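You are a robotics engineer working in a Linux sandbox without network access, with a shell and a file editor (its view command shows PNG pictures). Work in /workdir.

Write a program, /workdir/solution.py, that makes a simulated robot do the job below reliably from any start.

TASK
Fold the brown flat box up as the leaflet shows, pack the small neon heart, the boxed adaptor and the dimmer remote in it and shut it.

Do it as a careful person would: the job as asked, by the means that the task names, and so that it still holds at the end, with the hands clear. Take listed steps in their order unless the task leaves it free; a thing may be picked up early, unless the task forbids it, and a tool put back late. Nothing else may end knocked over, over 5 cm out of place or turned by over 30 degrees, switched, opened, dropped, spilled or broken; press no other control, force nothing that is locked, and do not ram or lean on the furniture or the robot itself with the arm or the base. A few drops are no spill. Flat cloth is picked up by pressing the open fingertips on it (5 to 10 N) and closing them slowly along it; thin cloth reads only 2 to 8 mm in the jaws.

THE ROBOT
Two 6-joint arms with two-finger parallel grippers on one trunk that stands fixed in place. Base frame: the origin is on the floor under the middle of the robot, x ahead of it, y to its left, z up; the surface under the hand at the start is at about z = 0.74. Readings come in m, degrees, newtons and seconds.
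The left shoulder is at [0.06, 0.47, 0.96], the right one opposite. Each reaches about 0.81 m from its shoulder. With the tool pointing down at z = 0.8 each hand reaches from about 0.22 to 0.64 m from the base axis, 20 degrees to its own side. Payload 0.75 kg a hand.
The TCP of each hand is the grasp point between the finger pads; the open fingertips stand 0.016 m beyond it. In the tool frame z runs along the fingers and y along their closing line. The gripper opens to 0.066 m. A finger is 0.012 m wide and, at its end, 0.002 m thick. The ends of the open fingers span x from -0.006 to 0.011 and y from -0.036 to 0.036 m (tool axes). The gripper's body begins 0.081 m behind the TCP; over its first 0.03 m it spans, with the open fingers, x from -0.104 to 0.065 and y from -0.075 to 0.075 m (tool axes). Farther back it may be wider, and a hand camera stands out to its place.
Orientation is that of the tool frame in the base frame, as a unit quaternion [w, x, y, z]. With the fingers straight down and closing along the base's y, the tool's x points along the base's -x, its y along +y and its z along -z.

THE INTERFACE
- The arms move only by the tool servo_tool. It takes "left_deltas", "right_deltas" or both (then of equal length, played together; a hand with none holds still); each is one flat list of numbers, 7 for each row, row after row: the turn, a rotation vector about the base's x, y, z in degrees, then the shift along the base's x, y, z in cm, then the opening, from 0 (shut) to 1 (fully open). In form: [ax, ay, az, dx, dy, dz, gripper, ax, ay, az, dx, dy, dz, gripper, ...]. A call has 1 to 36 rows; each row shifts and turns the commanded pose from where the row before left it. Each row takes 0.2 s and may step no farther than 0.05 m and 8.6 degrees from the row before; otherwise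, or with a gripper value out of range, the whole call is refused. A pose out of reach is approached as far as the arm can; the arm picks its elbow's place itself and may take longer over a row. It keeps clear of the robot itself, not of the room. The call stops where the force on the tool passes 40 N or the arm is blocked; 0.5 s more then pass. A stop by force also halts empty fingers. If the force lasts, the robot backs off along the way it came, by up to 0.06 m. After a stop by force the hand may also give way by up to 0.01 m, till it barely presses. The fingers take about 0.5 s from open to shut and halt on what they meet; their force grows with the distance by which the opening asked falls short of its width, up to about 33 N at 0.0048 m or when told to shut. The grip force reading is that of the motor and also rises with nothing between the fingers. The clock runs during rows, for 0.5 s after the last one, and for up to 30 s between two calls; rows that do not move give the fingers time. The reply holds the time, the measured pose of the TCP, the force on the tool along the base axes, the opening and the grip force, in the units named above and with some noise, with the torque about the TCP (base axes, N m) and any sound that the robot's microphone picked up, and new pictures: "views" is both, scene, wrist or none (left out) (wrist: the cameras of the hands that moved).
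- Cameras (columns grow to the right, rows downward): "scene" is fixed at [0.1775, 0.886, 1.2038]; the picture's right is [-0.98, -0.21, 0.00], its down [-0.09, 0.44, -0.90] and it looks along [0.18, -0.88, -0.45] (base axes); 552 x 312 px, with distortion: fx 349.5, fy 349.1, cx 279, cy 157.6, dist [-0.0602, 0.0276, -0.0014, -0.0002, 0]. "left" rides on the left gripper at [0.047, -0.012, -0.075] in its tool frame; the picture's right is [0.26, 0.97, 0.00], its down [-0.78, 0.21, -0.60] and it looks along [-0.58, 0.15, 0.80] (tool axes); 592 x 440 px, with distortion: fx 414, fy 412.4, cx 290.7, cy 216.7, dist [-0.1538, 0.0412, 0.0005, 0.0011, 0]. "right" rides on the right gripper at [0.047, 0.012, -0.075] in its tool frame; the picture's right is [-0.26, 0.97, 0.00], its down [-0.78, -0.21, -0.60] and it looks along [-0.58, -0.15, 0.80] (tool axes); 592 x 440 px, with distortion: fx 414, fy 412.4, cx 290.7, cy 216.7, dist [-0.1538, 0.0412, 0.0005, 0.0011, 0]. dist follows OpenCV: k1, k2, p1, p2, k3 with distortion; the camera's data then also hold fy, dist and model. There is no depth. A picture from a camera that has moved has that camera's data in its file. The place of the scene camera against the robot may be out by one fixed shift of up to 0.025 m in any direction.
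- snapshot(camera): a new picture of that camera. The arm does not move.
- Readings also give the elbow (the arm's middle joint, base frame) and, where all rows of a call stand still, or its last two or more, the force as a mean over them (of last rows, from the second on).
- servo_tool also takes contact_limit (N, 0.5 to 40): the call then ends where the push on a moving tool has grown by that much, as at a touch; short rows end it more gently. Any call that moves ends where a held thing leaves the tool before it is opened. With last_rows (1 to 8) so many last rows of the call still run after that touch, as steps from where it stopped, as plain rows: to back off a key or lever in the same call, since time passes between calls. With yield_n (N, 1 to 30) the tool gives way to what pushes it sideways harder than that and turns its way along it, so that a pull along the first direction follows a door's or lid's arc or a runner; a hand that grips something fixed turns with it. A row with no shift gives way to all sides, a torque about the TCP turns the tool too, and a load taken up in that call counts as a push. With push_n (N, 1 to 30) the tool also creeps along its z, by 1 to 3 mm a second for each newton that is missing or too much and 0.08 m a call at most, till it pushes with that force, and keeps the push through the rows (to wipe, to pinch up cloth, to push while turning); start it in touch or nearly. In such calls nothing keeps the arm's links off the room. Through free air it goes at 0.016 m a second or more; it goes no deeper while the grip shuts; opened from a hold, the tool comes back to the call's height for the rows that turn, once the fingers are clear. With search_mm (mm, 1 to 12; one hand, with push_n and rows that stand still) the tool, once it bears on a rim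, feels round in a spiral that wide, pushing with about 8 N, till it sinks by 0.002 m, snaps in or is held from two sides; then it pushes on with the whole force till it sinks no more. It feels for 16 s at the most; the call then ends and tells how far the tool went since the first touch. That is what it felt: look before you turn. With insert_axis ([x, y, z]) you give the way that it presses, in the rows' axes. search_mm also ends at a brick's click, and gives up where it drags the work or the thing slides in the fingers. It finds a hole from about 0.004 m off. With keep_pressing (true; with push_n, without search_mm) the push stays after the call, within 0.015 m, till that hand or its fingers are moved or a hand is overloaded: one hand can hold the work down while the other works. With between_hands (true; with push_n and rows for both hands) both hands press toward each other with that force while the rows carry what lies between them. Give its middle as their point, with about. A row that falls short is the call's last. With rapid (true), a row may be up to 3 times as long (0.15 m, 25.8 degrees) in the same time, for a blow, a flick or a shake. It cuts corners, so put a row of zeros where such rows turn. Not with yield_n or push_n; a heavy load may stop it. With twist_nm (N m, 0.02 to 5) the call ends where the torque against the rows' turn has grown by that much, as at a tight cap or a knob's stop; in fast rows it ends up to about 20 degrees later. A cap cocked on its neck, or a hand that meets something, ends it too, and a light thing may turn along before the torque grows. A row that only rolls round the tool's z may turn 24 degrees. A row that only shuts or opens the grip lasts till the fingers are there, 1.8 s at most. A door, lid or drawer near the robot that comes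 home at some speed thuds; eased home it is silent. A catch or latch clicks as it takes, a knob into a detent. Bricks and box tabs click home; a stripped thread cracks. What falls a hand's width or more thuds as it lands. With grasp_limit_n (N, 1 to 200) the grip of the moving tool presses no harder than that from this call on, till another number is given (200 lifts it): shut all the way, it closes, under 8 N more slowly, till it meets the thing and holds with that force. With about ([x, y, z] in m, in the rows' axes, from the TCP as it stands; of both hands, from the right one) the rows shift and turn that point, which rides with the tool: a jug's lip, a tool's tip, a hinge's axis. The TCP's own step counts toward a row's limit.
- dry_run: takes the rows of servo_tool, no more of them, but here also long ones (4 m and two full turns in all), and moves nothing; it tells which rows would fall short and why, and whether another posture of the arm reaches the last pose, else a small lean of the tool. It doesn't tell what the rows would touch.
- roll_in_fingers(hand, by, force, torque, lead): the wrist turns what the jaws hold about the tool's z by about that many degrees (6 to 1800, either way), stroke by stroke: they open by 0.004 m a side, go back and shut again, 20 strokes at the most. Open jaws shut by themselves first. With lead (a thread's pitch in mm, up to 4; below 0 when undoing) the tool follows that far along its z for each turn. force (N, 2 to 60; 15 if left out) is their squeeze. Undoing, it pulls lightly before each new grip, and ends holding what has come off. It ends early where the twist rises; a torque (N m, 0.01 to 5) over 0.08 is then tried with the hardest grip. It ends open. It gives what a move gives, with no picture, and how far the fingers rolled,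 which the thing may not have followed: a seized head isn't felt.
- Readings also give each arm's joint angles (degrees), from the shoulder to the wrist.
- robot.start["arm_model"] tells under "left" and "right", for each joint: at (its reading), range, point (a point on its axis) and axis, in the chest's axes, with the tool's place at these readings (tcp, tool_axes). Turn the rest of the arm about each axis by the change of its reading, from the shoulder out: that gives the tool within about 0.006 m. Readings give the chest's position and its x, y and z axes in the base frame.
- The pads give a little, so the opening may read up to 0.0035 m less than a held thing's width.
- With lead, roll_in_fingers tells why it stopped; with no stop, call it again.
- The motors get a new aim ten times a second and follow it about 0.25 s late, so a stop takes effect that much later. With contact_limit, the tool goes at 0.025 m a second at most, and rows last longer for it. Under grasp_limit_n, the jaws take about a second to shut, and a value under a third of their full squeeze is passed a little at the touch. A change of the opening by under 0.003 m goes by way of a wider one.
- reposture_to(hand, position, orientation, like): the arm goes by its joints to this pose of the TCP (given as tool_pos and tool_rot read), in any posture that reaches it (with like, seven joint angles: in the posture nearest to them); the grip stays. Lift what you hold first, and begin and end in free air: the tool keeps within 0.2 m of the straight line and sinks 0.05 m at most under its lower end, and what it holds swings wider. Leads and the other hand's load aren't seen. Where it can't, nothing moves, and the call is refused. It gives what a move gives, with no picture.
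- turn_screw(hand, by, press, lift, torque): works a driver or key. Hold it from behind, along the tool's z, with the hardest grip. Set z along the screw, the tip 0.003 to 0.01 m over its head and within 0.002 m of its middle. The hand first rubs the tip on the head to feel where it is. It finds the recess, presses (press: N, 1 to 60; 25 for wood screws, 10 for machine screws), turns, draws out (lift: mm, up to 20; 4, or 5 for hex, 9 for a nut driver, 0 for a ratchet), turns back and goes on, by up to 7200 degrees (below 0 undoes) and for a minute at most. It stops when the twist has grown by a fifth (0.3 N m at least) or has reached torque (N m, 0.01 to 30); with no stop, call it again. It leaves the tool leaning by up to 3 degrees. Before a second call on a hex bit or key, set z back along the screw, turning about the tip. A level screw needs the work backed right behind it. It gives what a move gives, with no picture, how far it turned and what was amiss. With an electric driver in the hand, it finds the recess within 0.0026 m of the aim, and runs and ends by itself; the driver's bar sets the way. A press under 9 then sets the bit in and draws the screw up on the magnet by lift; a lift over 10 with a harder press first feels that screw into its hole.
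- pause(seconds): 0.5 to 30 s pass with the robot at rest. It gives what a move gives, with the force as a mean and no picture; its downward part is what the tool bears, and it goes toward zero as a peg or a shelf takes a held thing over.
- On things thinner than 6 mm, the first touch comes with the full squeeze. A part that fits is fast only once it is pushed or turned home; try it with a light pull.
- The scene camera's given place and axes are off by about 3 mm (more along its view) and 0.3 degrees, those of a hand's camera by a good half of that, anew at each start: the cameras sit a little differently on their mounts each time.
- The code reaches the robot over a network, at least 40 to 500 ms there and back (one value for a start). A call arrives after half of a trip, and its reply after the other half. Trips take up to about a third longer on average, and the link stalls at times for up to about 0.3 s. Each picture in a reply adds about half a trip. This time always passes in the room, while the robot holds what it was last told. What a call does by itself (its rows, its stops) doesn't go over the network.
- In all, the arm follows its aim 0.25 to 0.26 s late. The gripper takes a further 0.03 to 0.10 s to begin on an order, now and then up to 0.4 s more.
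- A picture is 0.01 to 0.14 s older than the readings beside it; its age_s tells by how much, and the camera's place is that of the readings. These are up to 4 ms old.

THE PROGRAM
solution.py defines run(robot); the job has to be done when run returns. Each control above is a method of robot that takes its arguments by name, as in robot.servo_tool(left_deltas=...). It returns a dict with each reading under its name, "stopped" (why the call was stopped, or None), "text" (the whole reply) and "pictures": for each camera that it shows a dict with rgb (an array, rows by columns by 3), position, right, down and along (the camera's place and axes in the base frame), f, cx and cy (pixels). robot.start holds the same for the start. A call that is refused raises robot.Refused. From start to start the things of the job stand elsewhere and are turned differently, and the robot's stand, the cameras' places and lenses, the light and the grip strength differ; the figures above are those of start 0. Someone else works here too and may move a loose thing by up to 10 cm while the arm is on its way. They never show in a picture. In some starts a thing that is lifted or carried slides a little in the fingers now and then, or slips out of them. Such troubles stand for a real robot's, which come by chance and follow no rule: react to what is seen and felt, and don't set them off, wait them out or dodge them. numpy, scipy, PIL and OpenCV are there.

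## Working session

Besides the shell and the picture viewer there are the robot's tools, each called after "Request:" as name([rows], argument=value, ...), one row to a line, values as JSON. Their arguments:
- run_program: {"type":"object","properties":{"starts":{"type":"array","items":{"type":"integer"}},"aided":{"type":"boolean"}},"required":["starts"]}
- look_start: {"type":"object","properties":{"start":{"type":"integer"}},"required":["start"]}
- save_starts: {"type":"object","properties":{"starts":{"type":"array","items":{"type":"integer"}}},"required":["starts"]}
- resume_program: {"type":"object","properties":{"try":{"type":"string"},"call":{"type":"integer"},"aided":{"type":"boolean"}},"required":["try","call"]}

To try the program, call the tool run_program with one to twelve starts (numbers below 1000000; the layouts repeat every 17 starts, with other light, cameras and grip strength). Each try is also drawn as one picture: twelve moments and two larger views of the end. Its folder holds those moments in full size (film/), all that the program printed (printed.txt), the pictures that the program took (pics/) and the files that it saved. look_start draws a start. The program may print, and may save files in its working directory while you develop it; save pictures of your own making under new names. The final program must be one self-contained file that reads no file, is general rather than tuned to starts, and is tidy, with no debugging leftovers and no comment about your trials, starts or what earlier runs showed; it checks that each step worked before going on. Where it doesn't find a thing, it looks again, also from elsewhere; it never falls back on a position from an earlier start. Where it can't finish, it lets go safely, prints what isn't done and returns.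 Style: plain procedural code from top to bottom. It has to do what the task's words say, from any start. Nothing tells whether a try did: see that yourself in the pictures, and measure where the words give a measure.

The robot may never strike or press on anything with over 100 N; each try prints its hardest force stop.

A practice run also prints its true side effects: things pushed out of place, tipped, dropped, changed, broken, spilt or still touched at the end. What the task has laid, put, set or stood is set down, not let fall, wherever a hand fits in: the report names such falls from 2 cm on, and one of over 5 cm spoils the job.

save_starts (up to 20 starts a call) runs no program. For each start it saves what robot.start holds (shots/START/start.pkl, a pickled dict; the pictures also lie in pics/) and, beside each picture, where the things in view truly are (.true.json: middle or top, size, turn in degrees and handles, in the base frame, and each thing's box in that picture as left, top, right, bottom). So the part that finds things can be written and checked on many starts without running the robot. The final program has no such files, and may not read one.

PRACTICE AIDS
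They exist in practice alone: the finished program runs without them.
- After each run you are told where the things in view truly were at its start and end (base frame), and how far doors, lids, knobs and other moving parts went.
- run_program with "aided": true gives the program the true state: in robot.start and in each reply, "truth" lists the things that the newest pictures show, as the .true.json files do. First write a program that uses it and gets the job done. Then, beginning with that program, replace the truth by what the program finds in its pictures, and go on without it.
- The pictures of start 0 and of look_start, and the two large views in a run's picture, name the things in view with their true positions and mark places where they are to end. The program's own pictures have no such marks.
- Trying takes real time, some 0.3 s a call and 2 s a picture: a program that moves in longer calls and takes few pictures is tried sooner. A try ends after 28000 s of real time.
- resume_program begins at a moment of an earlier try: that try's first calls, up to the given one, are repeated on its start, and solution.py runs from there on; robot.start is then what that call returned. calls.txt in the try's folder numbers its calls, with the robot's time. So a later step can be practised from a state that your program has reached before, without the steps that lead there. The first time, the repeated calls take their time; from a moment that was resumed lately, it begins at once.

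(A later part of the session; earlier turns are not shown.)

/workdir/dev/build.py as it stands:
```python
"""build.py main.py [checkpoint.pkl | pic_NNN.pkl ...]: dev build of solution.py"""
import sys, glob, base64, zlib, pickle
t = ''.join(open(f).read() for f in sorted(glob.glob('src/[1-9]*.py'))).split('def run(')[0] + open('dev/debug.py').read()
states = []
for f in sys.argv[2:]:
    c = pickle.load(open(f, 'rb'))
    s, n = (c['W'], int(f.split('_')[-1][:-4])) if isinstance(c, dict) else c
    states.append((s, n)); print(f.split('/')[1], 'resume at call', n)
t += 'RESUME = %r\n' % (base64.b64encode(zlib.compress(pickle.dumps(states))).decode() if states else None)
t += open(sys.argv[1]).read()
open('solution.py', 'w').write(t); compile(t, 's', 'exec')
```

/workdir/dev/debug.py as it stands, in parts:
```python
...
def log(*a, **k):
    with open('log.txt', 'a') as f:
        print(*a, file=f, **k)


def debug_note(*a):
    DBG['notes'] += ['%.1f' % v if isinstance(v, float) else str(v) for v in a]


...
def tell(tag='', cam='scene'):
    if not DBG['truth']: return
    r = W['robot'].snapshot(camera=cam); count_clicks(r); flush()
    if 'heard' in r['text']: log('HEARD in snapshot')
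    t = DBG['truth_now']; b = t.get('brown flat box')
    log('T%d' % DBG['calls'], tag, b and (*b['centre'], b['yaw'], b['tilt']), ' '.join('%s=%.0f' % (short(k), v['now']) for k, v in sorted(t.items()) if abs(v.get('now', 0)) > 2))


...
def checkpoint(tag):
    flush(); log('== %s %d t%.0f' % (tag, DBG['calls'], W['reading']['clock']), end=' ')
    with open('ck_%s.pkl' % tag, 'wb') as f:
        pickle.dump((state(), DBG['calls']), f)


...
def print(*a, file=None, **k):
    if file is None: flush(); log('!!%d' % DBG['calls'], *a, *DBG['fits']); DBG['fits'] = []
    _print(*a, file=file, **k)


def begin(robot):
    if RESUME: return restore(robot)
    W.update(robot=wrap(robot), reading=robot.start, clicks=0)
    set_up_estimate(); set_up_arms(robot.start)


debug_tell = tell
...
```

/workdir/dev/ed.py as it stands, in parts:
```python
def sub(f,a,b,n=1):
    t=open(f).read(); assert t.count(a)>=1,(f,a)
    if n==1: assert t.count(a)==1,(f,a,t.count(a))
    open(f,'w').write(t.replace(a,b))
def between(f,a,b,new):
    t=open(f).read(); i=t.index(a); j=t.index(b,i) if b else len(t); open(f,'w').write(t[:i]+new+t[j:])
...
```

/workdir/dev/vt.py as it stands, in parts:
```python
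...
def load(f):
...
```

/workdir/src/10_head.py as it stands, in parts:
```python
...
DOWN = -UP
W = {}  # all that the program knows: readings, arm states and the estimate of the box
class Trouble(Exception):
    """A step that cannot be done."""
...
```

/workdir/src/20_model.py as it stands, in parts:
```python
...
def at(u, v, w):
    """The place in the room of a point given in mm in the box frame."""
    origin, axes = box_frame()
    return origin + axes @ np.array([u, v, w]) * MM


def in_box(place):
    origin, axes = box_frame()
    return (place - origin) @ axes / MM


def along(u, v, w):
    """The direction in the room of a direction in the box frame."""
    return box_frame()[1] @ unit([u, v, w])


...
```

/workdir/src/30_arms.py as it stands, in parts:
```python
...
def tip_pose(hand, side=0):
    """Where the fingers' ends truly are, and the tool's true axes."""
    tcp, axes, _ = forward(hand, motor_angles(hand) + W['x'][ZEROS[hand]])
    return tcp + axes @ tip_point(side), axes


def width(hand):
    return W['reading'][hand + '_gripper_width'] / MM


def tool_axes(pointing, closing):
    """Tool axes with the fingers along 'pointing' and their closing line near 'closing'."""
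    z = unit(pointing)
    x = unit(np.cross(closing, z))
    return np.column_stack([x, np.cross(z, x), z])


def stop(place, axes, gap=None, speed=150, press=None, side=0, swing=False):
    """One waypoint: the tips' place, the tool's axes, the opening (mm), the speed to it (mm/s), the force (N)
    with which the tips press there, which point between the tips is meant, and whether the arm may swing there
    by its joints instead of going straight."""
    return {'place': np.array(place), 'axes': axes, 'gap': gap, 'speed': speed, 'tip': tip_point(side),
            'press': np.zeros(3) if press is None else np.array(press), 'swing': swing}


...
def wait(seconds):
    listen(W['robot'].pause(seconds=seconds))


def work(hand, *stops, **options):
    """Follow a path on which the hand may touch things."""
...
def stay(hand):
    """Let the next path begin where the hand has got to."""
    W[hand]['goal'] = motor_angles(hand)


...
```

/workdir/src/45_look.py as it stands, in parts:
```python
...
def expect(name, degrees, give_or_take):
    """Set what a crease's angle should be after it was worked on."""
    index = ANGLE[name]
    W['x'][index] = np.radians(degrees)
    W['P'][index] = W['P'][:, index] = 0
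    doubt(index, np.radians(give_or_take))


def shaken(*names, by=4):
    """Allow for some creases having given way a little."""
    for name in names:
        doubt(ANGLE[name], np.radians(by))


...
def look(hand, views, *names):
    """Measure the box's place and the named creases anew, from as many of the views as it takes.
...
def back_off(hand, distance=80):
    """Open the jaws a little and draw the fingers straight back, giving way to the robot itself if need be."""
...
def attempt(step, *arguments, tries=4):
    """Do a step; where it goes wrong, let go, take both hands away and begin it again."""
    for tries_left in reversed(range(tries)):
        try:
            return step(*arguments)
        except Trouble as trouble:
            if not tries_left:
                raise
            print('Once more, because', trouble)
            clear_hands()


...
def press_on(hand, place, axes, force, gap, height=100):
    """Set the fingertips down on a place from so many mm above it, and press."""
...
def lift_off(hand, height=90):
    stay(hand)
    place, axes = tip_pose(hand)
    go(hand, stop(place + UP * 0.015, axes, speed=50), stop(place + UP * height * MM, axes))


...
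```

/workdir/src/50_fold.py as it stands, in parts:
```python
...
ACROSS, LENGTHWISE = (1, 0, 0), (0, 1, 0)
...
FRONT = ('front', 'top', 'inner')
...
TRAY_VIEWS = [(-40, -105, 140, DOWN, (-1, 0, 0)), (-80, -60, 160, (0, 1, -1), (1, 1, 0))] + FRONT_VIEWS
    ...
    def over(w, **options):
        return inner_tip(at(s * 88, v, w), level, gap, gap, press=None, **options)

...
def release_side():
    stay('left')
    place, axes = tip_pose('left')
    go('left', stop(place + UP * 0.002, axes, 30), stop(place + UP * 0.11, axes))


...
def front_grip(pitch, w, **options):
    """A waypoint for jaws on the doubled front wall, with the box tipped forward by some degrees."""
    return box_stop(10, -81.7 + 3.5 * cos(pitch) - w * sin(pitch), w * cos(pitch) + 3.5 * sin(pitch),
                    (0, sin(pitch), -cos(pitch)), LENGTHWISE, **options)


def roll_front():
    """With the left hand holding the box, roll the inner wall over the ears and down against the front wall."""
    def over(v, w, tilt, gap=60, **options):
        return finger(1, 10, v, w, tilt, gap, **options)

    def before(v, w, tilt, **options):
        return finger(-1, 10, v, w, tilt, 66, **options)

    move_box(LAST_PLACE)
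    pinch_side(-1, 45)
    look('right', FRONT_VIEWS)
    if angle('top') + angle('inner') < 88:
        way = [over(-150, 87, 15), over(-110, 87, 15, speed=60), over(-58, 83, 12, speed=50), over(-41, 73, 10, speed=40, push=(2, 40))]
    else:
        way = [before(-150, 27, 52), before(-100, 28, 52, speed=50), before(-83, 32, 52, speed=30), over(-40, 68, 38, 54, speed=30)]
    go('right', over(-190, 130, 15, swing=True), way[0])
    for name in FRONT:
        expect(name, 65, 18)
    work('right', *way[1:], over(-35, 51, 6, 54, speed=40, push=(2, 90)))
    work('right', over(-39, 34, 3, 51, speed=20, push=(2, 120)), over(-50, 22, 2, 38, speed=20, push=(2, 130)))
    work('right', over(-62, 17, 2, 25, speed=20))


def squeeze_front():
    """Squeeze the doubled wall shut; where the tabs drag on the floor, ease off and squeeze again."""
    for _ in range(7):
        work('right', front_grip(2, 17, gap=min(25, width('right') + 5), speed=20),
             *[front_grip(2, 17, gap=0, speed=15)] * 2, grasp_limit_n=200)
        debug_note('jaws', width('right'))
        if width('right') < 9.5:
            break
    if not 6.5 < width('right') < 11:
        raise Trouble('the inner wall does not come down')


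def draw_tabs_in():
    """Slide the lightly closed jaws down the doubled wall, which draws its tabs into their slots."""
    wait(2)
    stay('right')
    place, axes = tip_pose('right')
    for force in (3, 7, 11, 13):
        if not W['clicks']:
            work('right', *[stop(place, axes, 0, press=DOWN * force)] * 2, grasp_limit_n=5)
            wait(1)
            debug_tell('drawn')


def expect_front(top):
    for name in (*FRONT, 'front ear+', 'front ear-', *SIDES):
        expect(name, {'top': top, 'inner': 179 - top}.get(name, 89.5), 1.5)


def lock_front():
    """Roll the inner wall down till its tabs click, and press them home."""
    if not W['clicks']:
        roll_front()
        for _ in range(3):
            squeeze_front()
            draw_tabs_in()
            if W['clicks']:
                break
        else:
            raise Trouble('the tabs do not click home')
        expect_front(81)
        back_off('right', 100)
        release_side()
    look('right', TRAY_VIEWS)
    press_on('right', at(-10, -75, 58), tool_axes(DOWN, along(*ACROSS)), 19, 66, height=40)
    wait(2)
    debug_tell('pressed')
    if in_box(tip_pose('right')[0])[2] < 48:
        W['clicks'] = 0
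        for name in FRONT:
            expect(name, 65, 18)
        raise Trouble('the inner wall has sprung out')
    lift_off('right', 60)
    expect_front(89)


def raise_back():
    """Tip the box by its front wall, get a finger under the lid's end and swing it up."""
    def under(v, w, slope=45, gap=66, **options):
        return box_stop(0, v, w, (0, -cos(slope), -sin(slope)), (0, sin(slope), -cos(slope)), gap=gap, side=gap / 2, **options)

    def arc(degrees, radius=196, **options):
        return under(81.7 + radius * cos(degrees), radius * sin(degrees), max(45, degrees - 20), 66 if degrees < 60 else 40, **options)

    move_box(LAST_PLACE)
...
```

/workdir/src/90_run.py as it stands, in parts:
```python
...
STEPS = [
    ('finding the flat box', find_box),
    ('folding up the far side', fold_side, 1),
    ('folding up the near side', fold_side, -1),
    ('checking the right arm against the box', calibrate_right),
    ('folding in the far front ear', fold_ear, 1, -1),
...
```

```bash
cd /workdir; ls runs/078_start39/pics/*.png | sed -n 28,70p | xargs -n1 basename | tr '\n' ' '; cat dev/m.py; python3 - <<'E'
import pickle,cv2,numpy as np
ims=[]
for n in (236,251,274,280,329,343,396):
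    try:
        p=pickle.load(open('runs/078_start39/pic_%03d.pkl'%n,'rb'))['picture']
        im=p['rgb'][...,::-1].copy(); cv2.putText(im,str(n),(10,30),0,1,(0,0,255),2); ims.append(im)
    except Exception as e: print(n,e)
while len(ims)%3: ims.append(ims[0]*0)
cv2.imwrite('tmp/a.png',np.vstack([np.hstack(ims[i:i+3]) for i in range(0,len(ims),3)]))
E
```

```text
187_right.png 189_right.png 192_right.png 194_right.png 198_left.png 220_left.png 241_left.png 258_right.png 266_left.png 280_right.png 283_left.png 291_left.png 296_right.png 320_left.png 322_left.png 327_right.png 377_left.png 379_left.png 381_left.png 389_left.png 394_right.png 440_left.png 442_left.png 444_left.png 450_right.png import sys
from PIL import Image, ImageDraw
# montage: m.py out cols scale files...
out,cols,sc=sys.argv[1],int(sys.argv[2]),float(sys.argv[3]);fs=sys.argv[4:]
ims=[Image.open(f).convert('RGB') for f in fs]
ims=[i.resize((int(i.width*sc),int(i.height*sc)),Image.LANCZOS) for i in ims]
w=max(i.width for i in ims);h=max(i.height for i in ims)
W=Image.new('RGB',(w*cols,h*((len(ims)+cols-1)//cols)))
for k,i in enumerate(ims):
    ImageDraw.Draw(i).text((3,3),'/'.join(fs[k].split('/')[-3::2]),fill=(255,255,0))
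    W.paste(i,((k%cols)*w,(k//cols)*h))
W.save(out)
274 [Errno 2] No such file or directory: 'runs/078_start39/pic_274.pkl'
```

View /workdir/tmp/a.png

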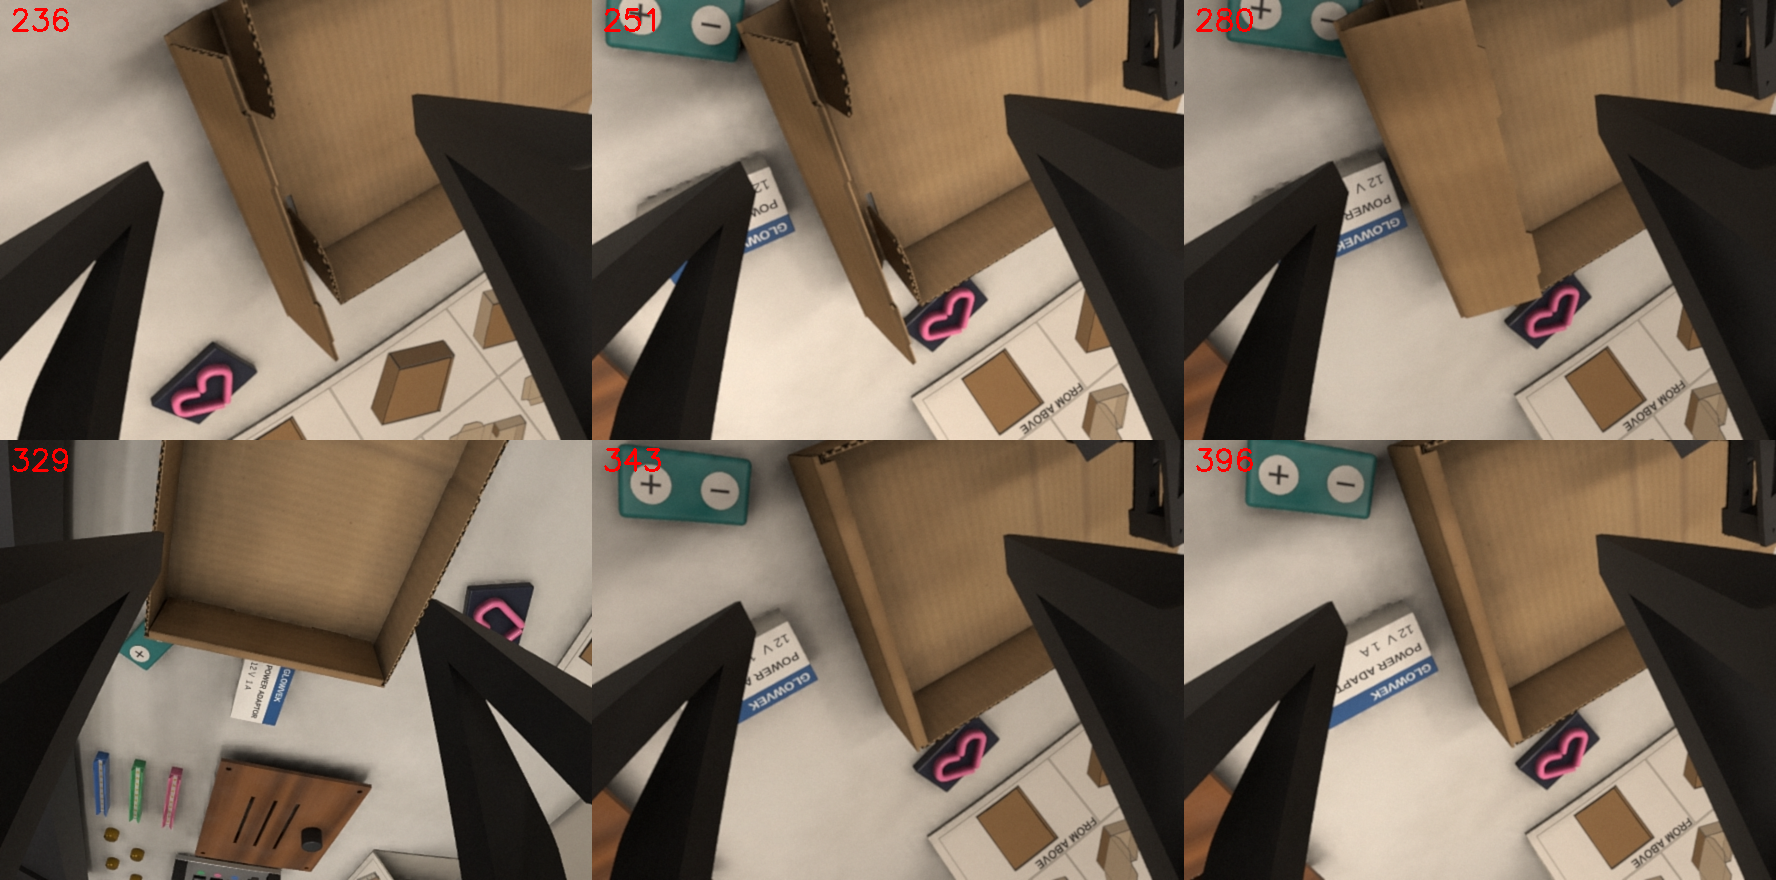

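```bash
cd /workdir; for d in runs/073_* runs/075_* runs/078_*; do echo -n "$(basename $d) N$(grep -E 'w(1.9|2.2) ' $d/moves.txt | grep ' l \[' | awk '{print $NF}' | grep -o '[0-9]*$' | sort -n | tail -1) R$(grep -E ' r \[.*w(8|9)\.[0-9] N' $d/moves.txt | grep -o ' N[0-9]*' | tr -d ' N' | sort -n | tail -1): "; sed -n '/>> locking/,/>> folding in the far back/p' $d/log.txt | grep -E '^ +jaws|^!!|click' | grep -v 'jaws [12]\.[0-9]$' | sed 's/jaws //g; s/Once more, because//; s/^#\([0-9]*\).*\(F\[[^]]*\]\).*click.*/CLICK\2/' | tr -s ' ' | tr '\n' '|' | cut -c1-200; echo; done
```

```text
073_start1 N34 R33:  19.7 18.9 17.8 17.2 16.6|!!260 the inner wall does not come down| 8.4|CLICKF[ 2. 6. 11.]|

073_start12 N R33:  16.8 8.4|

073_start15 N R33:  9.6 8.4|CLICKF[2. 6. 9.]|

073_start16 N33 R33:  10.1 8.3|CLICKF[3. 8. 7.]|

073_start7 N R31:  20.7 19.0 8.5|CLICKF[3. 7. 8.]|

073_start9 N R30:  20.1 11.2 8.5|CLICKF[5. 9. 7.]|

075_start17 N29 R30:  20.6 8.4|CLICKF[2. 6. 7.]|

075_start19 N33 R33:  8.3|

075_start20 N34 R33:  9.4|CLICKF[3. 6. 7.]|

075_start21 N R33:  18.7 9.4|CLICKF[2. 7. 8.]|

075_start23 N22 R22:  22.6 21.4 19.9 16.8 13.2|!!264 the inner wall does not come down| 8.6|

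075_start25 N R30:  21.2 18.3 9.3|CLICKF[1. 3. 7.]|

075_start27 N20 R20:  22.7 21.8 19.4 15.5 12.6|!!287 the inner wall does not come down| 8.5|CLICKF[1. 6. 7.]|

075_start30 N30 R30:  9.7 8.4|

075_start31 N28 R27:  20.5 19.5 18.9 18.6 17.3|!!249 the inner wall does not come down| 8.6|

078_start35 N R33:  18.2 12.9 8.3|CLICKF[1. 3. 7.]|

078_start38 N33 R34:  19.8 18.7 16.9 14.3 9.5 8.4|

078_start39 N20 R20:  22.4 21.9 20.3 20.0 19.7 18.9 18.1|!!263 the inner wall does not come down| 37.0 34.0 31.3 8.6 8.6 8.6|!!317 the tabs do not click home| 8.6 8.6 8.6|!!377 the tabs do not click home| 8.6 8.4 8.6|!!43

078_start41 N27 R27:  21.1 19.7 17.3 12.0 8.4|CLICKF[1. 3. 7.]|

078_start43 N24 R24:  22.0 20.2 16.9 14.0 8.6|CLICKF[1. 4. 6.]|

078_start44 N31 R30:  19.4 18.7 18.0 17.3 16.8 16.3 15.4|!!260 the inner wall does not come down| 8.4|

078_start45 N34 R33:  19.5 18.0 15.8 13.0 8.4|CLICKF[ 3. 5. 11.]|

078_start46 N31 R31:  20.2 19.4 19.1 18.4 16.6 16.2 11.9|!!258 the inner wall does not come down| 8.3|CLICKF[2. 6. 7.]|

078_start49 N R29:  21.1 20.8 19.5 18.2 13.9 9.2|CLICKF[-1. 3. 8.]|

078_start50 N33 R33:  18.1 8.3|CLICKF[1. 4. 9.]|
```

```bash
cd /workdir; for s in 44 46 45; do echo "-- $s"; a=$(grep '^== 07' runs/078_start$s/log.txt | awk '{print $3}'); awk -v a=$a '{n=substr($1,2)+0} n>=a+15 && n<=a+62 && $3=="r"' runs/078_start$s/moves.txt | cut -c1-110 | head -24; done
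```

```text
-- 44
#249 t517 r [   8.9 -181.5   78.6] e[-1.1 -2.6 -0.7] F[-2. -2.  1.] w60.0 N0 
#250 t522 r [ 12.1 -66.6  42.9] e[ 2.1 -4.8 -5.2] F[-2. -5.  3.] w53.8 N0 
#251 t524 r [  8.6 -70.8  17.8] e[-1.4 -1.8 -3.5] F[1. 2. 6.] w38.4 N1 
#252 t526 r [  7.9 -73.8  14.9] e[-2.1  0.6 -1.6] F[-2. -1.  3.] w27.6 N2 stopped in row 2 (right hand): the h
#253 t528 r [ 11.2 -71.6  17.4] e[1.2 2.9 0.9] F[-0.  1.  1.] w24.0 N4 
#254 t530 r [ 10.6 -74.8  18.4] e[0.6 4.  1.3] F[4. 6. 2.] w19.4 N30 
#255 t531 r [  9.9 -76.7  18.4] e[-0.1  2.1  1.3] F[-2. -1.  0.] w18.7 N30 
#256 t534 r [ 10.1 -77.3  18.9] e[0.1 1.5 1.8] F[-1. -1.  0.] w18.0 N27 
#257 t535 r [ 11.8 -76.7  20.4] e[1.8 2.1 3.3] F[ 0.  0. -1.] w17.3 N30 
#258 t537 r [ 12.2 -76.4  20.2] e[2.2 2.4 3.1] F[3. 4. 1.] w16.8 N30 
#259 t540 r [ 12.3 -76.7  20.1] e[2.3 2.1 3. ] F[3. 5. 0.] w16.3 N27 
#260 t542 r [ 12.  -78.1  20.4] e[2.  0.7 3.3] F[-1. -1.  0.] w15.4 N25 
#264 t550 r [ 13.4 -76.3  23.3] e[1.  1.1 1.7] F[ 1.  3. -1.] w27.6 N0 
#265 t552 r [ 13.9 -76.6 100.4] e[ 1.8  4.3 -1.2] F[ 0.  0. -2.] w27.6 N0 
#266 t554 r [ -29.7 -328.4  252.7] e[ 3.3  1.7 12. ] F[2. 1. 0.] w66.0 N0 
#274 t573 r [ -71.1 -110.1  153.8] e[-1.1 -0.2 -6.2] F[-2. -2.  0.] w66.0 N0 
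#276 t577 r [   8.  -128.9   53.7] e[-2.   0.7  0.7] F[-2. -1.  2.] w66.0 N0 
#277 t582 r [  7.9 -69.7  38.5] e[-2.  -7.9 -9.7] F[-4. -5.  2.] w53.8 N0 
#278 t584 r [ 10.7 -80.   10.2] e[  0.7 -11.  -11.2] F[ 0. -0.  1.] w37.9 N0 
#279 t586 r [  9.7 -80.3   9.3] e[-0.3 -5.8 -7.2] F[ 3.  7. -2.] w25.2 N0 
#280 t588 r [  6.7 -81.9  10.7] e[-3.3 -3.1 -6.4] F[4. 6. 0.] w8.4 N30 
#282 t592 r [  5.3 -82.6   9.6] e[-1.2 -0.5 -1.3] F[3. 8. 4.] w9.1 N6 
#284 t595 r [  3.9 -83.7   9.5] e[-2.7 -1.6 -1.5] F[2. 4. 6.] w9.1 N7 
#286 t599 r [  3.5 -84.2   7.4] e[-3.1 -2.1 -3.5] F[0. 5. 9.] w9.4 N6 
-- 46
#247 t434 r [  10.1 -180.3   81.1] e[ 0.1 -1.3  1.9] F[-3. -3.  1.] w60.1 N0 
#248 t439 r [ 11.8 -66.2  42.9] e[ 1.8 -4.4 -5.3] F[-2. -5.  3.] w54.0 N0 
#249 t441 r [  9.2 -70.5  16.3] e[-0.8 -1.5 -5. ] F[1. 2. 5.] w38.9 N1 
#250 t443 r [ 10.  -73.   14.2] e[ 0.   1.4 -2.3] F[0. 2. 2.] w28.4 N1 stopped in row 2 (right hand): the held
#251 t443 r [ 10.5 -72.4  20.1] e[0.5 2.1 3.5] F[-2. -3. -2.] w24.5 N3 
#252 t445 r [ 10.8 -74.8  18.9] e[0.8 4.  1.8] F[3. 7. 0.] w20.2 N30 
#253 t447 r [ 11.  -75.7  19.4] e[1.  3.1 2.3] F[ 2.  3. -1.] w19.4 N30 
#254 t448 r [ 11.6 -76.   19.6] e[1.6 2.8 2.5] F[3. 5. 0.] w19.1 N31 
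#255 t450 r [ 12.  -76.4  19.9] e[2.1 2.4 2.8] F[ 0.  2. -0.] w18.4 N28 
#256 t452 r [ 12.2 -77.6  20.5] e[2.2 1.2 3.4] F[-1. -2. -0.] w16.6 N30 
#257 t454 r [ 12.8 -77.9  20.1] e[2.8 0.9 3. ] F[ 1. -0. -0.] w16.2 N27 
#258 t455 r [ 14.  -78.2  20.6] e[4.  0.6 3.5] F[3. 3. 0.] w11.9 N31 
#259 t456 r [ 13.1 -79.3  21.1] e[-0.9 -1.1  0.5] F[-0.  1. -0.] w26.3 N0 
#260 t458 r [ 15.7 -78.2  99.3] e[ 1.6  3.4 -1.2] F[-0. -1. -2.] w26.3 N0 
#261 t459 r [ 17.  -78.  102.4] e[1.2 0.2 3. ] F[ 1.  2. -1.] w40.3 N0 
#262 t461 r [ 17.4 -80.4 201.4] e[1.5 1.2 2.1] F[-4. -6. -1.] w40.3 N0 
#263 t463 r [ -21.4 -334.6  250.6] e[ 4.2  1.1 10.3] F[2. 2. 2.] w65.9 N0 
#276 t487 r [ -73.7 -111.1  155.9] e[-3.7 -1.1 -4.1] F[-1. -2.  1.] w65.9 N0 
#278 t490 r [   6.  -129.5   50.6] e[-4.   0.1 -2.5] F[-3. -1.  1.] w65.9 N0 
#279 t495 r [ 10.2 -68.8  37.3] e[  0.2  -6.9 -10.8] F[-4. -6.  1.] w54.0 N0 
#280 t497 r [ 12.2 -79.6  10.8] e[  2.2 -10.6 -10.5] F[1. 0. 0.] w38.2 N0 
#281 t498 r [ 12.8 -79.7   9.4] e[ 2.8 -5.2 -7.2] F[ 5.  7. -3.] w25.6 N0 
#282 t500 r [ 10.3 -80.3  11.4] e[ 0.3 -1.5 -5.7] F[ 3.  8. -2.] w8.3 N31 
#284 t504 r [  9.9 -80.6  10.7] e[-0.5 -0.2 -0.8] F[2. 5. 2.] w9.0 N7 
-- 45
#265 t459 r [   8.  -180.9   76.6] e[-2.  -1.9 -2.6] F[-1. -2.  1.] w60.1 N0 
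#266 t463 r [ 12.7 -67.4  44.9] e[ 2.7 -5.6 -3.3] F[-4. -6.  4.] w54.2 N0 
#267 t465 r [  9.7 -71.5  18.1] e[-0.3 -2.5 -3.2] F[1. 2. 5.] w38.7 N1 
#268 t466 r [  9.8 -74.7  15.4] e[-0.2 -0.2 -1.1] F[ 4.  7. -1.] w25.4 N2 
#269 t468 r [  8.2 -78.4  15.7] e[-1.8  0.4 -1.4] F[ 5.  7. -1.] w19.5 N29 
#270 t469 r [  8.6 -79.4  16.1] e[-1.4 -0.6 -1. ] F[1. 2. 1.] w18.0 N32 
#271 t471 r [  9.1 -80.8  16.6] e[-0.9 -2.  -0.5] F[ 1. -0.  0.] w15.8 N25 
#272 t472 r [  9.8 -81.8  17.8] e[-0.2 -3.   0.7] F[ 0. -1. -0.] w13.0 N24 
#273 t474 r [ 11.7 -82.4  17.3] e[ 1.7 -3.6  0.2] F[1. 1. 0.] w8.4 N32 
#275 t477 r [ 11.  -83.1  16.8] e[-0.6 -0.6 -0.6] F[2. 4. 0.] w9.0 N8 
#277 t480 r [ 10.6 -83.9  16.9] e[-1.1 -1.4 -0.5] F[4. 5. 6.] w9.0 N8 
#279 t483 r [ 10.6 -84.1  15.9] e[-1.1 -1.6 -1.5] F[ 3.  5. 11.] w9.3 N7 heard: click, click 
#281 t486 r [  9.  -87.   11.8] e[-1.6 -2.8 -4. ] F[ 4.  6. -0.] w23.2 N0 
#282 t488 r [  9.6 -89.1 112.1] e[-0.  -1.4 -3.6] F[-0.  1. -2.] w23.2 N0 
#285 t496 r [ -38.6 -104.7  141.8] e[1.4 0.3 1.8] F[ 2.  6. -0.] w66.0 N0 
#287 t502 r [-12.3 -74.1  98.1] e[-2.3  0.9  0.1] F[-4. -5.  1.] w66.0 N0 
#288 t502 r [-10.9 -76.6  74.2] e[-0.9 -1.6 -1.8] F[ 4.  6. -1.] w66.0 N0 
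#289 t504 r [ -9.9 -75.6  56. ] e[ 0.1 -0.6  1. ] F[3. 2. 7.] w66.0 N0 
#290 t505 r [-10.1 -77.5  55.1] e[-0.2 -1.9 -0.9] F[ 7.  7. 33.] w65.4 N0 
#292 t510 r [ -9.6 -77.3 115.1] e[0.7 0.7 0. ] F[ 0. -0. -2.] w66.0 N0 
#293 t512 r [ -23.4 -331.   252.3] e[ 1.2  2.8 12. ] F[3. 2. 1.] w66.0 N0 
#297 t521 r [-51.2 -16.6  91.7] e[ -1.3  -4.6 -11.3] F[-3. -3.  0.] w20.1 N0 
#298 t522 r [-52.7 -13.6  19.8] e[-2.7 -1.6 -1.2] F[-0.  1.  0.] w20.1 N0 
#299 t523 r [-50.2 -10.8  22.3] e[-0.2  1.2  1.3] F[-2. -3.  1.] w20.1 N0 
```

```bash
cd /workdir; cat dev/ed.py; python3 - <<'E'
import sys; sys.path.insert(0,'dev')
from ed import *
sub(F,"""over(-50, 22, 2, 38, speed=20, push=(2, 130)))
    work('right', over(-62, 17, 2, 25, speed=20))
""","""over(-49, 19, 2, 39, speed=20, push=(2, 130)))
    work('right', over(-59, 9, 2, 28, speed=20))
""")
between(F,"def squeeze_front","def expect_front",'''def squeeze_front():
    """Squeeze the doubled wall shut at its foot; where the tabs drag on the floor, ease off and squeeze again."""
    for _ in range(7):
        work('right', front_grip(2, 8, gap=min(28, width('right') + 5), speed=20),
             *[front_grip(2, 8, gap=0, speed=15)] * 2, grasp_limit_n=200)
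        debug_note('jaws', width('right'), in_box(tip_pose('right')[0])[2])
        if width('right') < 9.5:
            break
    if not 6.5 < width('right') < 11:
        raise Trouble('the inner wall does not come down')


def draw_tabs_in():
    """Slide the lightly closed jaws down the doubled wall, which draws its tabs into their slots."""
    wait(2)
    work('right', front_grip(2, 10, gap=13, speed=20), front_grip(2, 22, speed=30), *[front_grip(2, 22, gap=0)] * 2)
    stay('right')
    place, axes = tip_pose('right')
    for force in (3, 7, 11, 13):
        if not W['clicks']:
            work('right', *[stop(place, axes, 0, press=DOWN * force)] * 2, grasp_limit_n=5)
            wait(1)
            debug_tell('drawn')


''')
between(F,"def lock_front","def raise_back",'''def lock_front():
    """Roll the inner wall down and press it home, so that its tabs click."""
    if not W['clicks']:
        roll_front()
        for _ in range(2):
            if not W['clicks']:
                squeeze_front()
                draw_tabs_in()
        expect_front(81)
        shaken(*FRONT, by=0 if W['clicks'] else 12)
        back_off('right', 100)
        release_side()
    look('right', TRAY_VIEWS)
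    press_on('right', at(-10, -75, 58), tool_axes(DOWN, along(*ACROSS)), 19, 66, height=40)
    wait(2)
    debug_tell('pressed')
    if not W['clicks'] or in_box(tip_pose('right')[0])[2] < 48:
        W['clicks'] = 0
        for name in FRONT:
            expect(name, 70, 18)
        raise Trouble('the tabs do not click home')
    lift_off('right', 60)
    expect_front(89)


''')
E
cat > dev/x4.py <<'E'
def run(robot):
    begin(robot)
    for n in range(W['step'], 8):
        text, step, *arguments = STEPS[n]
        W['step'] = n; checkpoint('%02d' % n); log('>>', text)
        attempt(step, *arguments); tell('done')
    checkpoint('08')
E
python3 dev/build.py dev/x4.py runs/078_start39/ck_07.pkl runs/078_start44/ck_07.pkl runs/078_start46/ck_07.pkl runs/075_start27/ck_07.pkl; grep -n "def between" -A8 dev/ed.py
```

```text
def sub(f,a,b,n=1):
    t=open(f).read(); assert t.count(a)>=1,(f,a)
    if n==1: assert t.count(a)==1,(f,a,t.count(a))
    open(f,'w').write(t.replace(a,b))
def between(f,a,b,new):
    t=open(f).read(); i=t.index(a); j=t.index(b,i) if b else len(t); open(f,'w').write(t[:i]+new+t[j:])
A='src/30_arms.py';E='src/40_see.py';L='src/45_look.py';F='src/50_fold.py';P='src/60_pack.py';S='src/70_shut.py';R='src/90_run.py'
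078_start39 resume at call 236
078_start44 resume at call 233
078_start46 resume at call 231
075_start27 resume at call 263
6:def between(f,a,b,new):
7-    t=open(f).read(); i=t.index(a); j=t.index(b,i) if b else len(t); open(f,'w').write(t[:i]+new+t[j:])
8-A='src/30_arms.py';E='src/40_see.py';L='src/45_look.py';F='src/50_fold.py';P='src/60_pack.py';S='src/70_shut.py';R='src/90_run.py'
```

Request:
resume_program(try="078_start39", call=236, aided=true)

```text
start 39: the program ran to its end; ended at 563 s after 47 calls; force stops 0; side effects: none; picture: runs/079_start39/film.png
truly, at the start (base frame, m): brown flat box middle [0.328, 0.222, 0.741], turned -36.0 degrees; small neon heart middle [0.538, 0.046, 0.749], turned 112.0 degrees; brown flat box inside top [0.329, 0.223, 0.743], turned -36.0 degrees; boxed adaptor middle [0.353, -0.083, 0.752], turned -92.0 degrees; dimmer remote middle [0.247, -0.056, 0.748], turned -119.0 degrees; brown flat box right front ear middle [0.365, 0.062, 0.741], turned to -0.0 degrees (shut 90.0, open 0.0); brown flat box inner wall middle [0.23, 0.086, 0.741], turned to -0.0 degrees (shut 90.0, open 0.0); brown flat box wall top middle [0.247, 0.11, 0.741], turned to -0.0 degrees (shut 90.0, open 0.0); brown flat box back wall middle [0.392, 0.309, 0.741], turned to -0.0 degrees (shut 90.0, open 0.0); brown flat box front wall middle [0.265, 0.134, 0.741], turned to -0.0 degrees (shut 90.0, open 0.0); brown flat box right side middle [0.428, 0.149, 0.741], turned to 0.0 degrees (shut 90.0, open 0.0); brown flat box right back ear middle [0.491, 0.236, 0.741], turned to 0.0 degrees (shut 90.0, open 0.0); brown flat box left side middle [0.229, 0.294, 0.741], turned to 0.0 degrees (shut 90.0, open 0.0);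 brown flat box left back ear middle [0.292, 0.381, 0.741], turned to 0.0 degrees (shut 90.0, open 0.0); brown flat box lid middle [0.453, 0.392, 0.741], turned to 0.0 degrees (shut 90.0, open 0.0); brown flat box right lid wing middle [0.545, 0.329, 0.741], turned to 0.0 degrees (shut 90.0, open 0.0)
truly, at the end (base frame, m): brown flat box middle [0.351, 0.076, 0.741], turned 0.0 degrees; small neon heart middle [0.538, 0.046, 0.749], turned 112.0 degrees; brown flat box inside top [0.351, 0.078, 0.743], turned 0.0 degrees; boxed adaptor middle [0.353, -0.083, 0.752], turned -92.0 degrees; dimmer remote middle [0.247, -0.056, 0.748], turned -119.0 degrees; brown flat box wall top middle [0.351, -0.002, 0.794], turned to 92.6 degrees (shut 90.0, open 0.0); brown flat box front wall middle [0.351, -0.006, 0.768], turned to 89.5 degrees (shut 90.0, open 0.0); brown flat box inner wall middle [0.351, 0.001, 0.768], turned to 86.7 degrees (shut 90.0, open 0.0); brown flat box left front ear middle [0.283, -0.002, 0.768], turned to 89.6 degrees (shut 90.0, open 0.0); brown flat box right front ear middle [0.418, -0.003, 0.768], turned to 89.6 degrees (shut 90.0, open 0.0); brown flat box left side middle [0.254, 0.077, 0.768], turned to 89.6 degrees (shut 90.0, open 0.0); brown flat box right side middle [0.448, 0.076, 0.768], turned to 89.5 degrees (shut 90.0, open 0.0); brown flat box back wall middle [0.352, 0.184, 0.742], turned to 0.0 degrees (shut 90.0, open 0.0); brown flat box left back ear middle [0.254, 0.184, 0.768], turned to -0.9 degrees (shut 90.0, open 0.0); brown flat box right back ear middle [0.449, 0.183, 0.768], turned to -0.8 degrees (shut 90.0, open 0.0); brown flat box lid flap middle [0.353, 0.386, 0.742], turned to 0.4 degrees (shut 90.0, open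 0.0)
truly, parts that move: brown flat box right front ear turns from 90 (shut) to 0 (open) degrees: -0 at the start, -6.7 to 148.8 on the way, 89.6 at the end; brown flat box inner wall turns from 90 (shut) to 0 (open) degrees: -0 at the start, -0 to 109.9 on the way, 86.7 at the end; brown flat box wall top turns from 90 (shut) to 0 (open) degrees: -0 at the start, -0.3 to 98.1 on the way, 92.6 at the end; brown flat box back wall turns from 90 (shut) to 0 (open) degrees: -0 at the start, -1.5 to 2.2 on the way, 0 at the end; brown flat box front wall turns from 90 (shut) to 0 (open) degrees: -0 at the start, -1.9 to 91.6 on the way, 89.5 at the end; brown flat box right side turns from 90 (shut) to 0 (open) degrees: 0 at the start, 0 to 139.3 on the way, 89.5 at the end; brown flat box right back ear turns from 90 (shut) to 0 (open) degrees: 0 at the start, -6.8 to 0 on the way, -0.8 at the end; brown flat box left side turns from 90 (shut) to 0 (open) degrees: 0 at the start, 0 to 141.5 on the way, 89.6 at the end
```

Request:
resume_program(try="078_start44", call=233, aided=true)

```text
start 44: the program ran to its end; ended at 580 s after 50 calls; force stops 0; side effects: none; picture: runs/080_start44/film.png
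truly, at the start (base frame, m): brown flat box middle [0.373, 0.114, 0.741], turned -7.0 degrees; small neon heart middle [0.565, -0.19, 0.749], turned 134.0 degrees; brown flat box inside top [0.373, 0.116, 0.743], turned -7.0 degrees; boxed adaptor middle [0.468, -0.15, 0.752], turned -102.0 degrees; dimmer remote middle [0.302, -0.223, 0.748], turned -89.0 degrees; brown flat box inner wall middle [0.352, -0.052, 0.741], turned to -0.0 degrees (shut 90.0, open 0.0); green light bar middle [0.345, -0.405, 0.749], turned -90.0 degrees; pink light bar middle [0.39, -0.405, 0.749], turned -90.0 degrees; blue light bar middle [0.3, -0.405, 0.749], turned -90.0 degrees; brown flat box left side middle [0.25, 0.129, 0.741], turned to -0.0 degrees (shut 90.0, open 0.0); brown flat box wall top middle [0.356, -0.023, 0.741], turned to -0.0 degrees (shut 90.0, open 0.0); brown flat box front wall middle [0.36, 0.006, 0.741], turned to -0.0 degrees (shut 90.0, open 0.0); brown flat box back wall middle [0.386, 0.221, 0.741], turned to -0.0 degrees (shut 90.0, open 0.0); brown flat box left front ear middle [0.238, 0.022, 0.741], turned to -0.0 degrees (shut 90.0, open 0.0); brown flat box left back ear middle [0.263, 0.235, 0.741], turned to 0.0 degrees (shut 90.0, open 0.0); brown flat box right side middle [0.495, 0.099, 0.741], turned to 0.0 degrees (shut 90.0, open 0.0)
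truly, at the end (base frame, m): brown flat box middle [0.352, 0.073, 0.742], turned 0.0 degrees; small neon heart middle [0.565, -0.19, 0.749], turned 134.0 degrees; brown flat box inside top [0.352, 0.075, 0.743], turned 0.0 degrees; boxed adaptor middle [0.468, -0.15, 0.752], turned -102.0 degrees; dimmer remote middle [0.302, -0.223, 0.748], turned -89.0 degrees; brown flat box wall top middle [0.352, -0.006, 0.794], turned to 92.8 degrees (shut 90.0, open 0.0); brown flat box inner wall middle [0.352, -0.002, 0.768], turned to 86.4 degrees (shut 90.0, open 0.0); brown flat box front wall middle [0.352, -0.009, 0.768], turned to 89.5 degrees (shut 90.0, open 0.0); brown flat box left front ear middle [0.285, -0.006, 0.768], turned to 89.6 degrees (shut 90.0, open 0.0); brown flat box right front ear middle [0.419, -0.005, 0.768], turned to 89.6 degrees (shut 90.0, open 0.0); brown flat box left side middle [0.255, 0.073, 0.768], turned to 89.9 degrees (shut 90.0, open 0.0); brown flat box right side middle [0.449, 0.073, 0.768], turned to 89.5 degrees (shut 90.0, open 0.0); brown flat box back wall middle [0.352, 0.181, 0.742], turned to -0.4 degrees (shut 90.0, open 0.0); brown flat box left back ear middle [0.255, 0.18, 0.768], turned to -0.8 degrees (shut 90.0, open 0.0); brown flat box right back ear middle [0.449, 0.18, 0.768], turned to -0.8 degrees (shut 90.0, open 0.0); brown flat box lid flap middle [0.352, 0.383, 0.742], turned to 0.1 degrees (shut 90.0, open 0.0)
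truly, parts that move: brown flat box inner wall turns from 90 (shut) to 0 (open) degrees: -0 at the start, -0 to 109.6 on the way, 86.4 at the end; brown flat box left side turns from 90 (shut) to 0 (open) degrees: -0 at the start, -0 to 142.3 on the way, 89.9 at the end; brown flat box wall top turns from 90 (shut) to 0 (open) degrees: -0 at the start, -0.4 to 98.1 on the way, 92.8 at the end; brown flat box front wall turns from 90 (shut) to 0 (open) degrees: -0 at the start, -1 to 91.3 on the way, 89.5 at the end; brown flat box back wall turns from 90 (shut) to 0 (open) degrees: -0 at the start, -1.5 to 1.1 on the way, -0.4 at the end; brown flat box left front ear turns from 90 (shut) to 0 (open) degrees: -0 at the start, -12.8 to 149.8 on the way, 89.6 at the end; brown flat box left back ear turns from 90 (shut) to 0 (open) degrees: 0 at the start, -13 to 0.6 on the way, -0.8 at the end; brown flat box right side turns from 90 (shut) to 0 (open) degrees: 0 at the start, 0 to 140.9 on the way, 89.5 at the end
```

Request:
resume_program(try="075_start27", call=263, aided=true)

```text
start 27: the program ran to its end; ended at 655 s after 50 calls; force stops 1, the hardest at 40 N; side effects: none; picture: runs/081_start27/film.png
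truly, at the start (base frame, m): brown flat box middle [0.373, 0.114, 0.741], turned -7.0 degrees; small neon heart middle [0.565, -0.19, 0.749], turned 134.0 degrees; brown flat box inside top [0.373, 0.116, 0.743], turned -7.0 degrees; boxed adaptor middle [0.468, -0.15, 0.752], turned -102.0 degrees; dimmer remote middle [0.302, -0.223, 0.748], turned -89.0 degrees; brown flat box back wall middle [0.386, 0.221, 0.741], turned to -0.0 degrees (shut 90.0, open 0.0); brown flat box right side middle [0.495, 0.099, 0.741], turned to 0.0 degrees (shut 90.0, open 0.0); brown flat box front wall middle [0.36, 0.006, 0.741], turned to -0.0 degrees (shut 90.0, open 0.0); brown flat box right back ear middle [0.508, 0.206, 0.741], turned to 0.0 degrees (shut 90.0, open 0.0); brown flat box left side middle [0.25, 0.129, 0.741], turned to -0.0 degrees (shut 90.0, open 0.0); brown flat box wall top middle [0.356, -0.023, 0.741], turned to -0.0 degrees (shut 90.0, open 0.0); brown flat box right front ear middle [0.482, -0.008, 0.741], turned to -0.0 degrees (shut 90.0, open 0.0); brown flat box left back ear middle [0.263, 0.235, 0.741], turned to 0.0 degrees (shut 90.0, open 0.0); brown flat box inner wall middle [0.352, -0.052, 0.741], turned to -0.0 degrees (shut 90.0, open 0.0); brown flat box left front ear middle [0.238, 0.022, 0.741], turned to -0.0 degrees (shut 90.0, open 0.0); brown flat box lid middle [0.398, 0.324, 0.741], turned to 0.0 degrees (shut 90.0, open 0.0)
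truly, at the end (base frame, m): brown flat box middle [0.36, 0.073, 0.742], turned 0.0 degrees; small neon heart middle [0.565, -0.19, 0.749], turned 134.0 degrees; brown flat box inside top [0.36, 0.075, 0.743], turned 0.0 degrees; boxed adaptor middle [0.468, -0.15, 0.752], turned -102.0 degrees; dimmer remote middle [0.302, -0.223, 0.748], turned -89.0 degrees; brown flat box wall top middle [0.36, -0.006, 0.794], turned to 93.1 degrees (shut 90.0, open 0.0); brown flat box inner wall middle [0.36, -0.002, 0.768], turned to 86.1 degrees (shut 90.0, open 0.0); brown flat box front wall middle [0.36, -0.009, 0.768], turned to 89.5 degrees (shut 90.0, open 0.0); brown flat box left front ear middle [0.293, -0.005, 0.768], turned to 89.6 degrees (shut 90.0, open 0.0); brown flat box right front ear middle [0.427, -0.006, 0.768], turned to 89.6 degrees (shut 90.0, open 0.0); brown flat box left side middle [0.264, 0.074, 0.768], turned to 90.4 degrees (shut 90.0, open 0.0); brown flat box right side middle [0.457, 0.072, 0.768], turned to 89.5 degrees (shut 90.0, open 0.0); brown flat box back wall middle [0.361, 0.181, 0.742], turned to -0.4 degrees (shut 90.0, open 0.0); brown flat box right back ear middle [0.458, 0.18, 0.768], turned to -0.8 degrees (shut 90.0, open 0.0); brown flat box lid flap middle [0.362, 0.383, 0.742], turned to -0.0 degrees (shut 90.0, open 0.0); brown flat box lid middle [0.362, 0.284, 0.742], turned to 0.3 degrees (shut 90.0, open 0.0)
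truly, parts that move: brown flat box back wall turns from 90 (shut) to 0 (open) degrees: -0 at the start, -1.6 to 2.1 on the way, -0.4 at the end; brown flat box right side turns from 90 (shut) to 0 (open) degrees: 0 at the start, 0 to 138.7 on the way, 89.5 at the end; brown flat box front wall turns from 90 (shut) to 0 (open) degrees: -0 at the start, -2 to 91.4 on the way, 89.5 at the end; brown flat box right back ear turns from 90 (shut) to 0 (open) degrees: 0 at the start, -6.1 to 0.4 on the way, -0.8 at the end; brown flat box left side turns from 90 (shut) to 0 (open) degrees: -0 at the start, -0 to 142.5 on the way, 90.4 at the end; brown flat box wall top turns from 90 (shut) to 0 (open) degrees: -0 at the start, -0.1 to 97.7 on the way, 93.1 at the end; brown flat box right front ear turns from 90 (shut) to 0 (open) degrees: -0 at the start, -6 to 145 on the way, 89.6 at the end; brown flat box left back ear turns from 90 (shut) to 0 (open) degrees: 0 at the start, -13.4 to 0.4 on the way, -0.8 at the end
```

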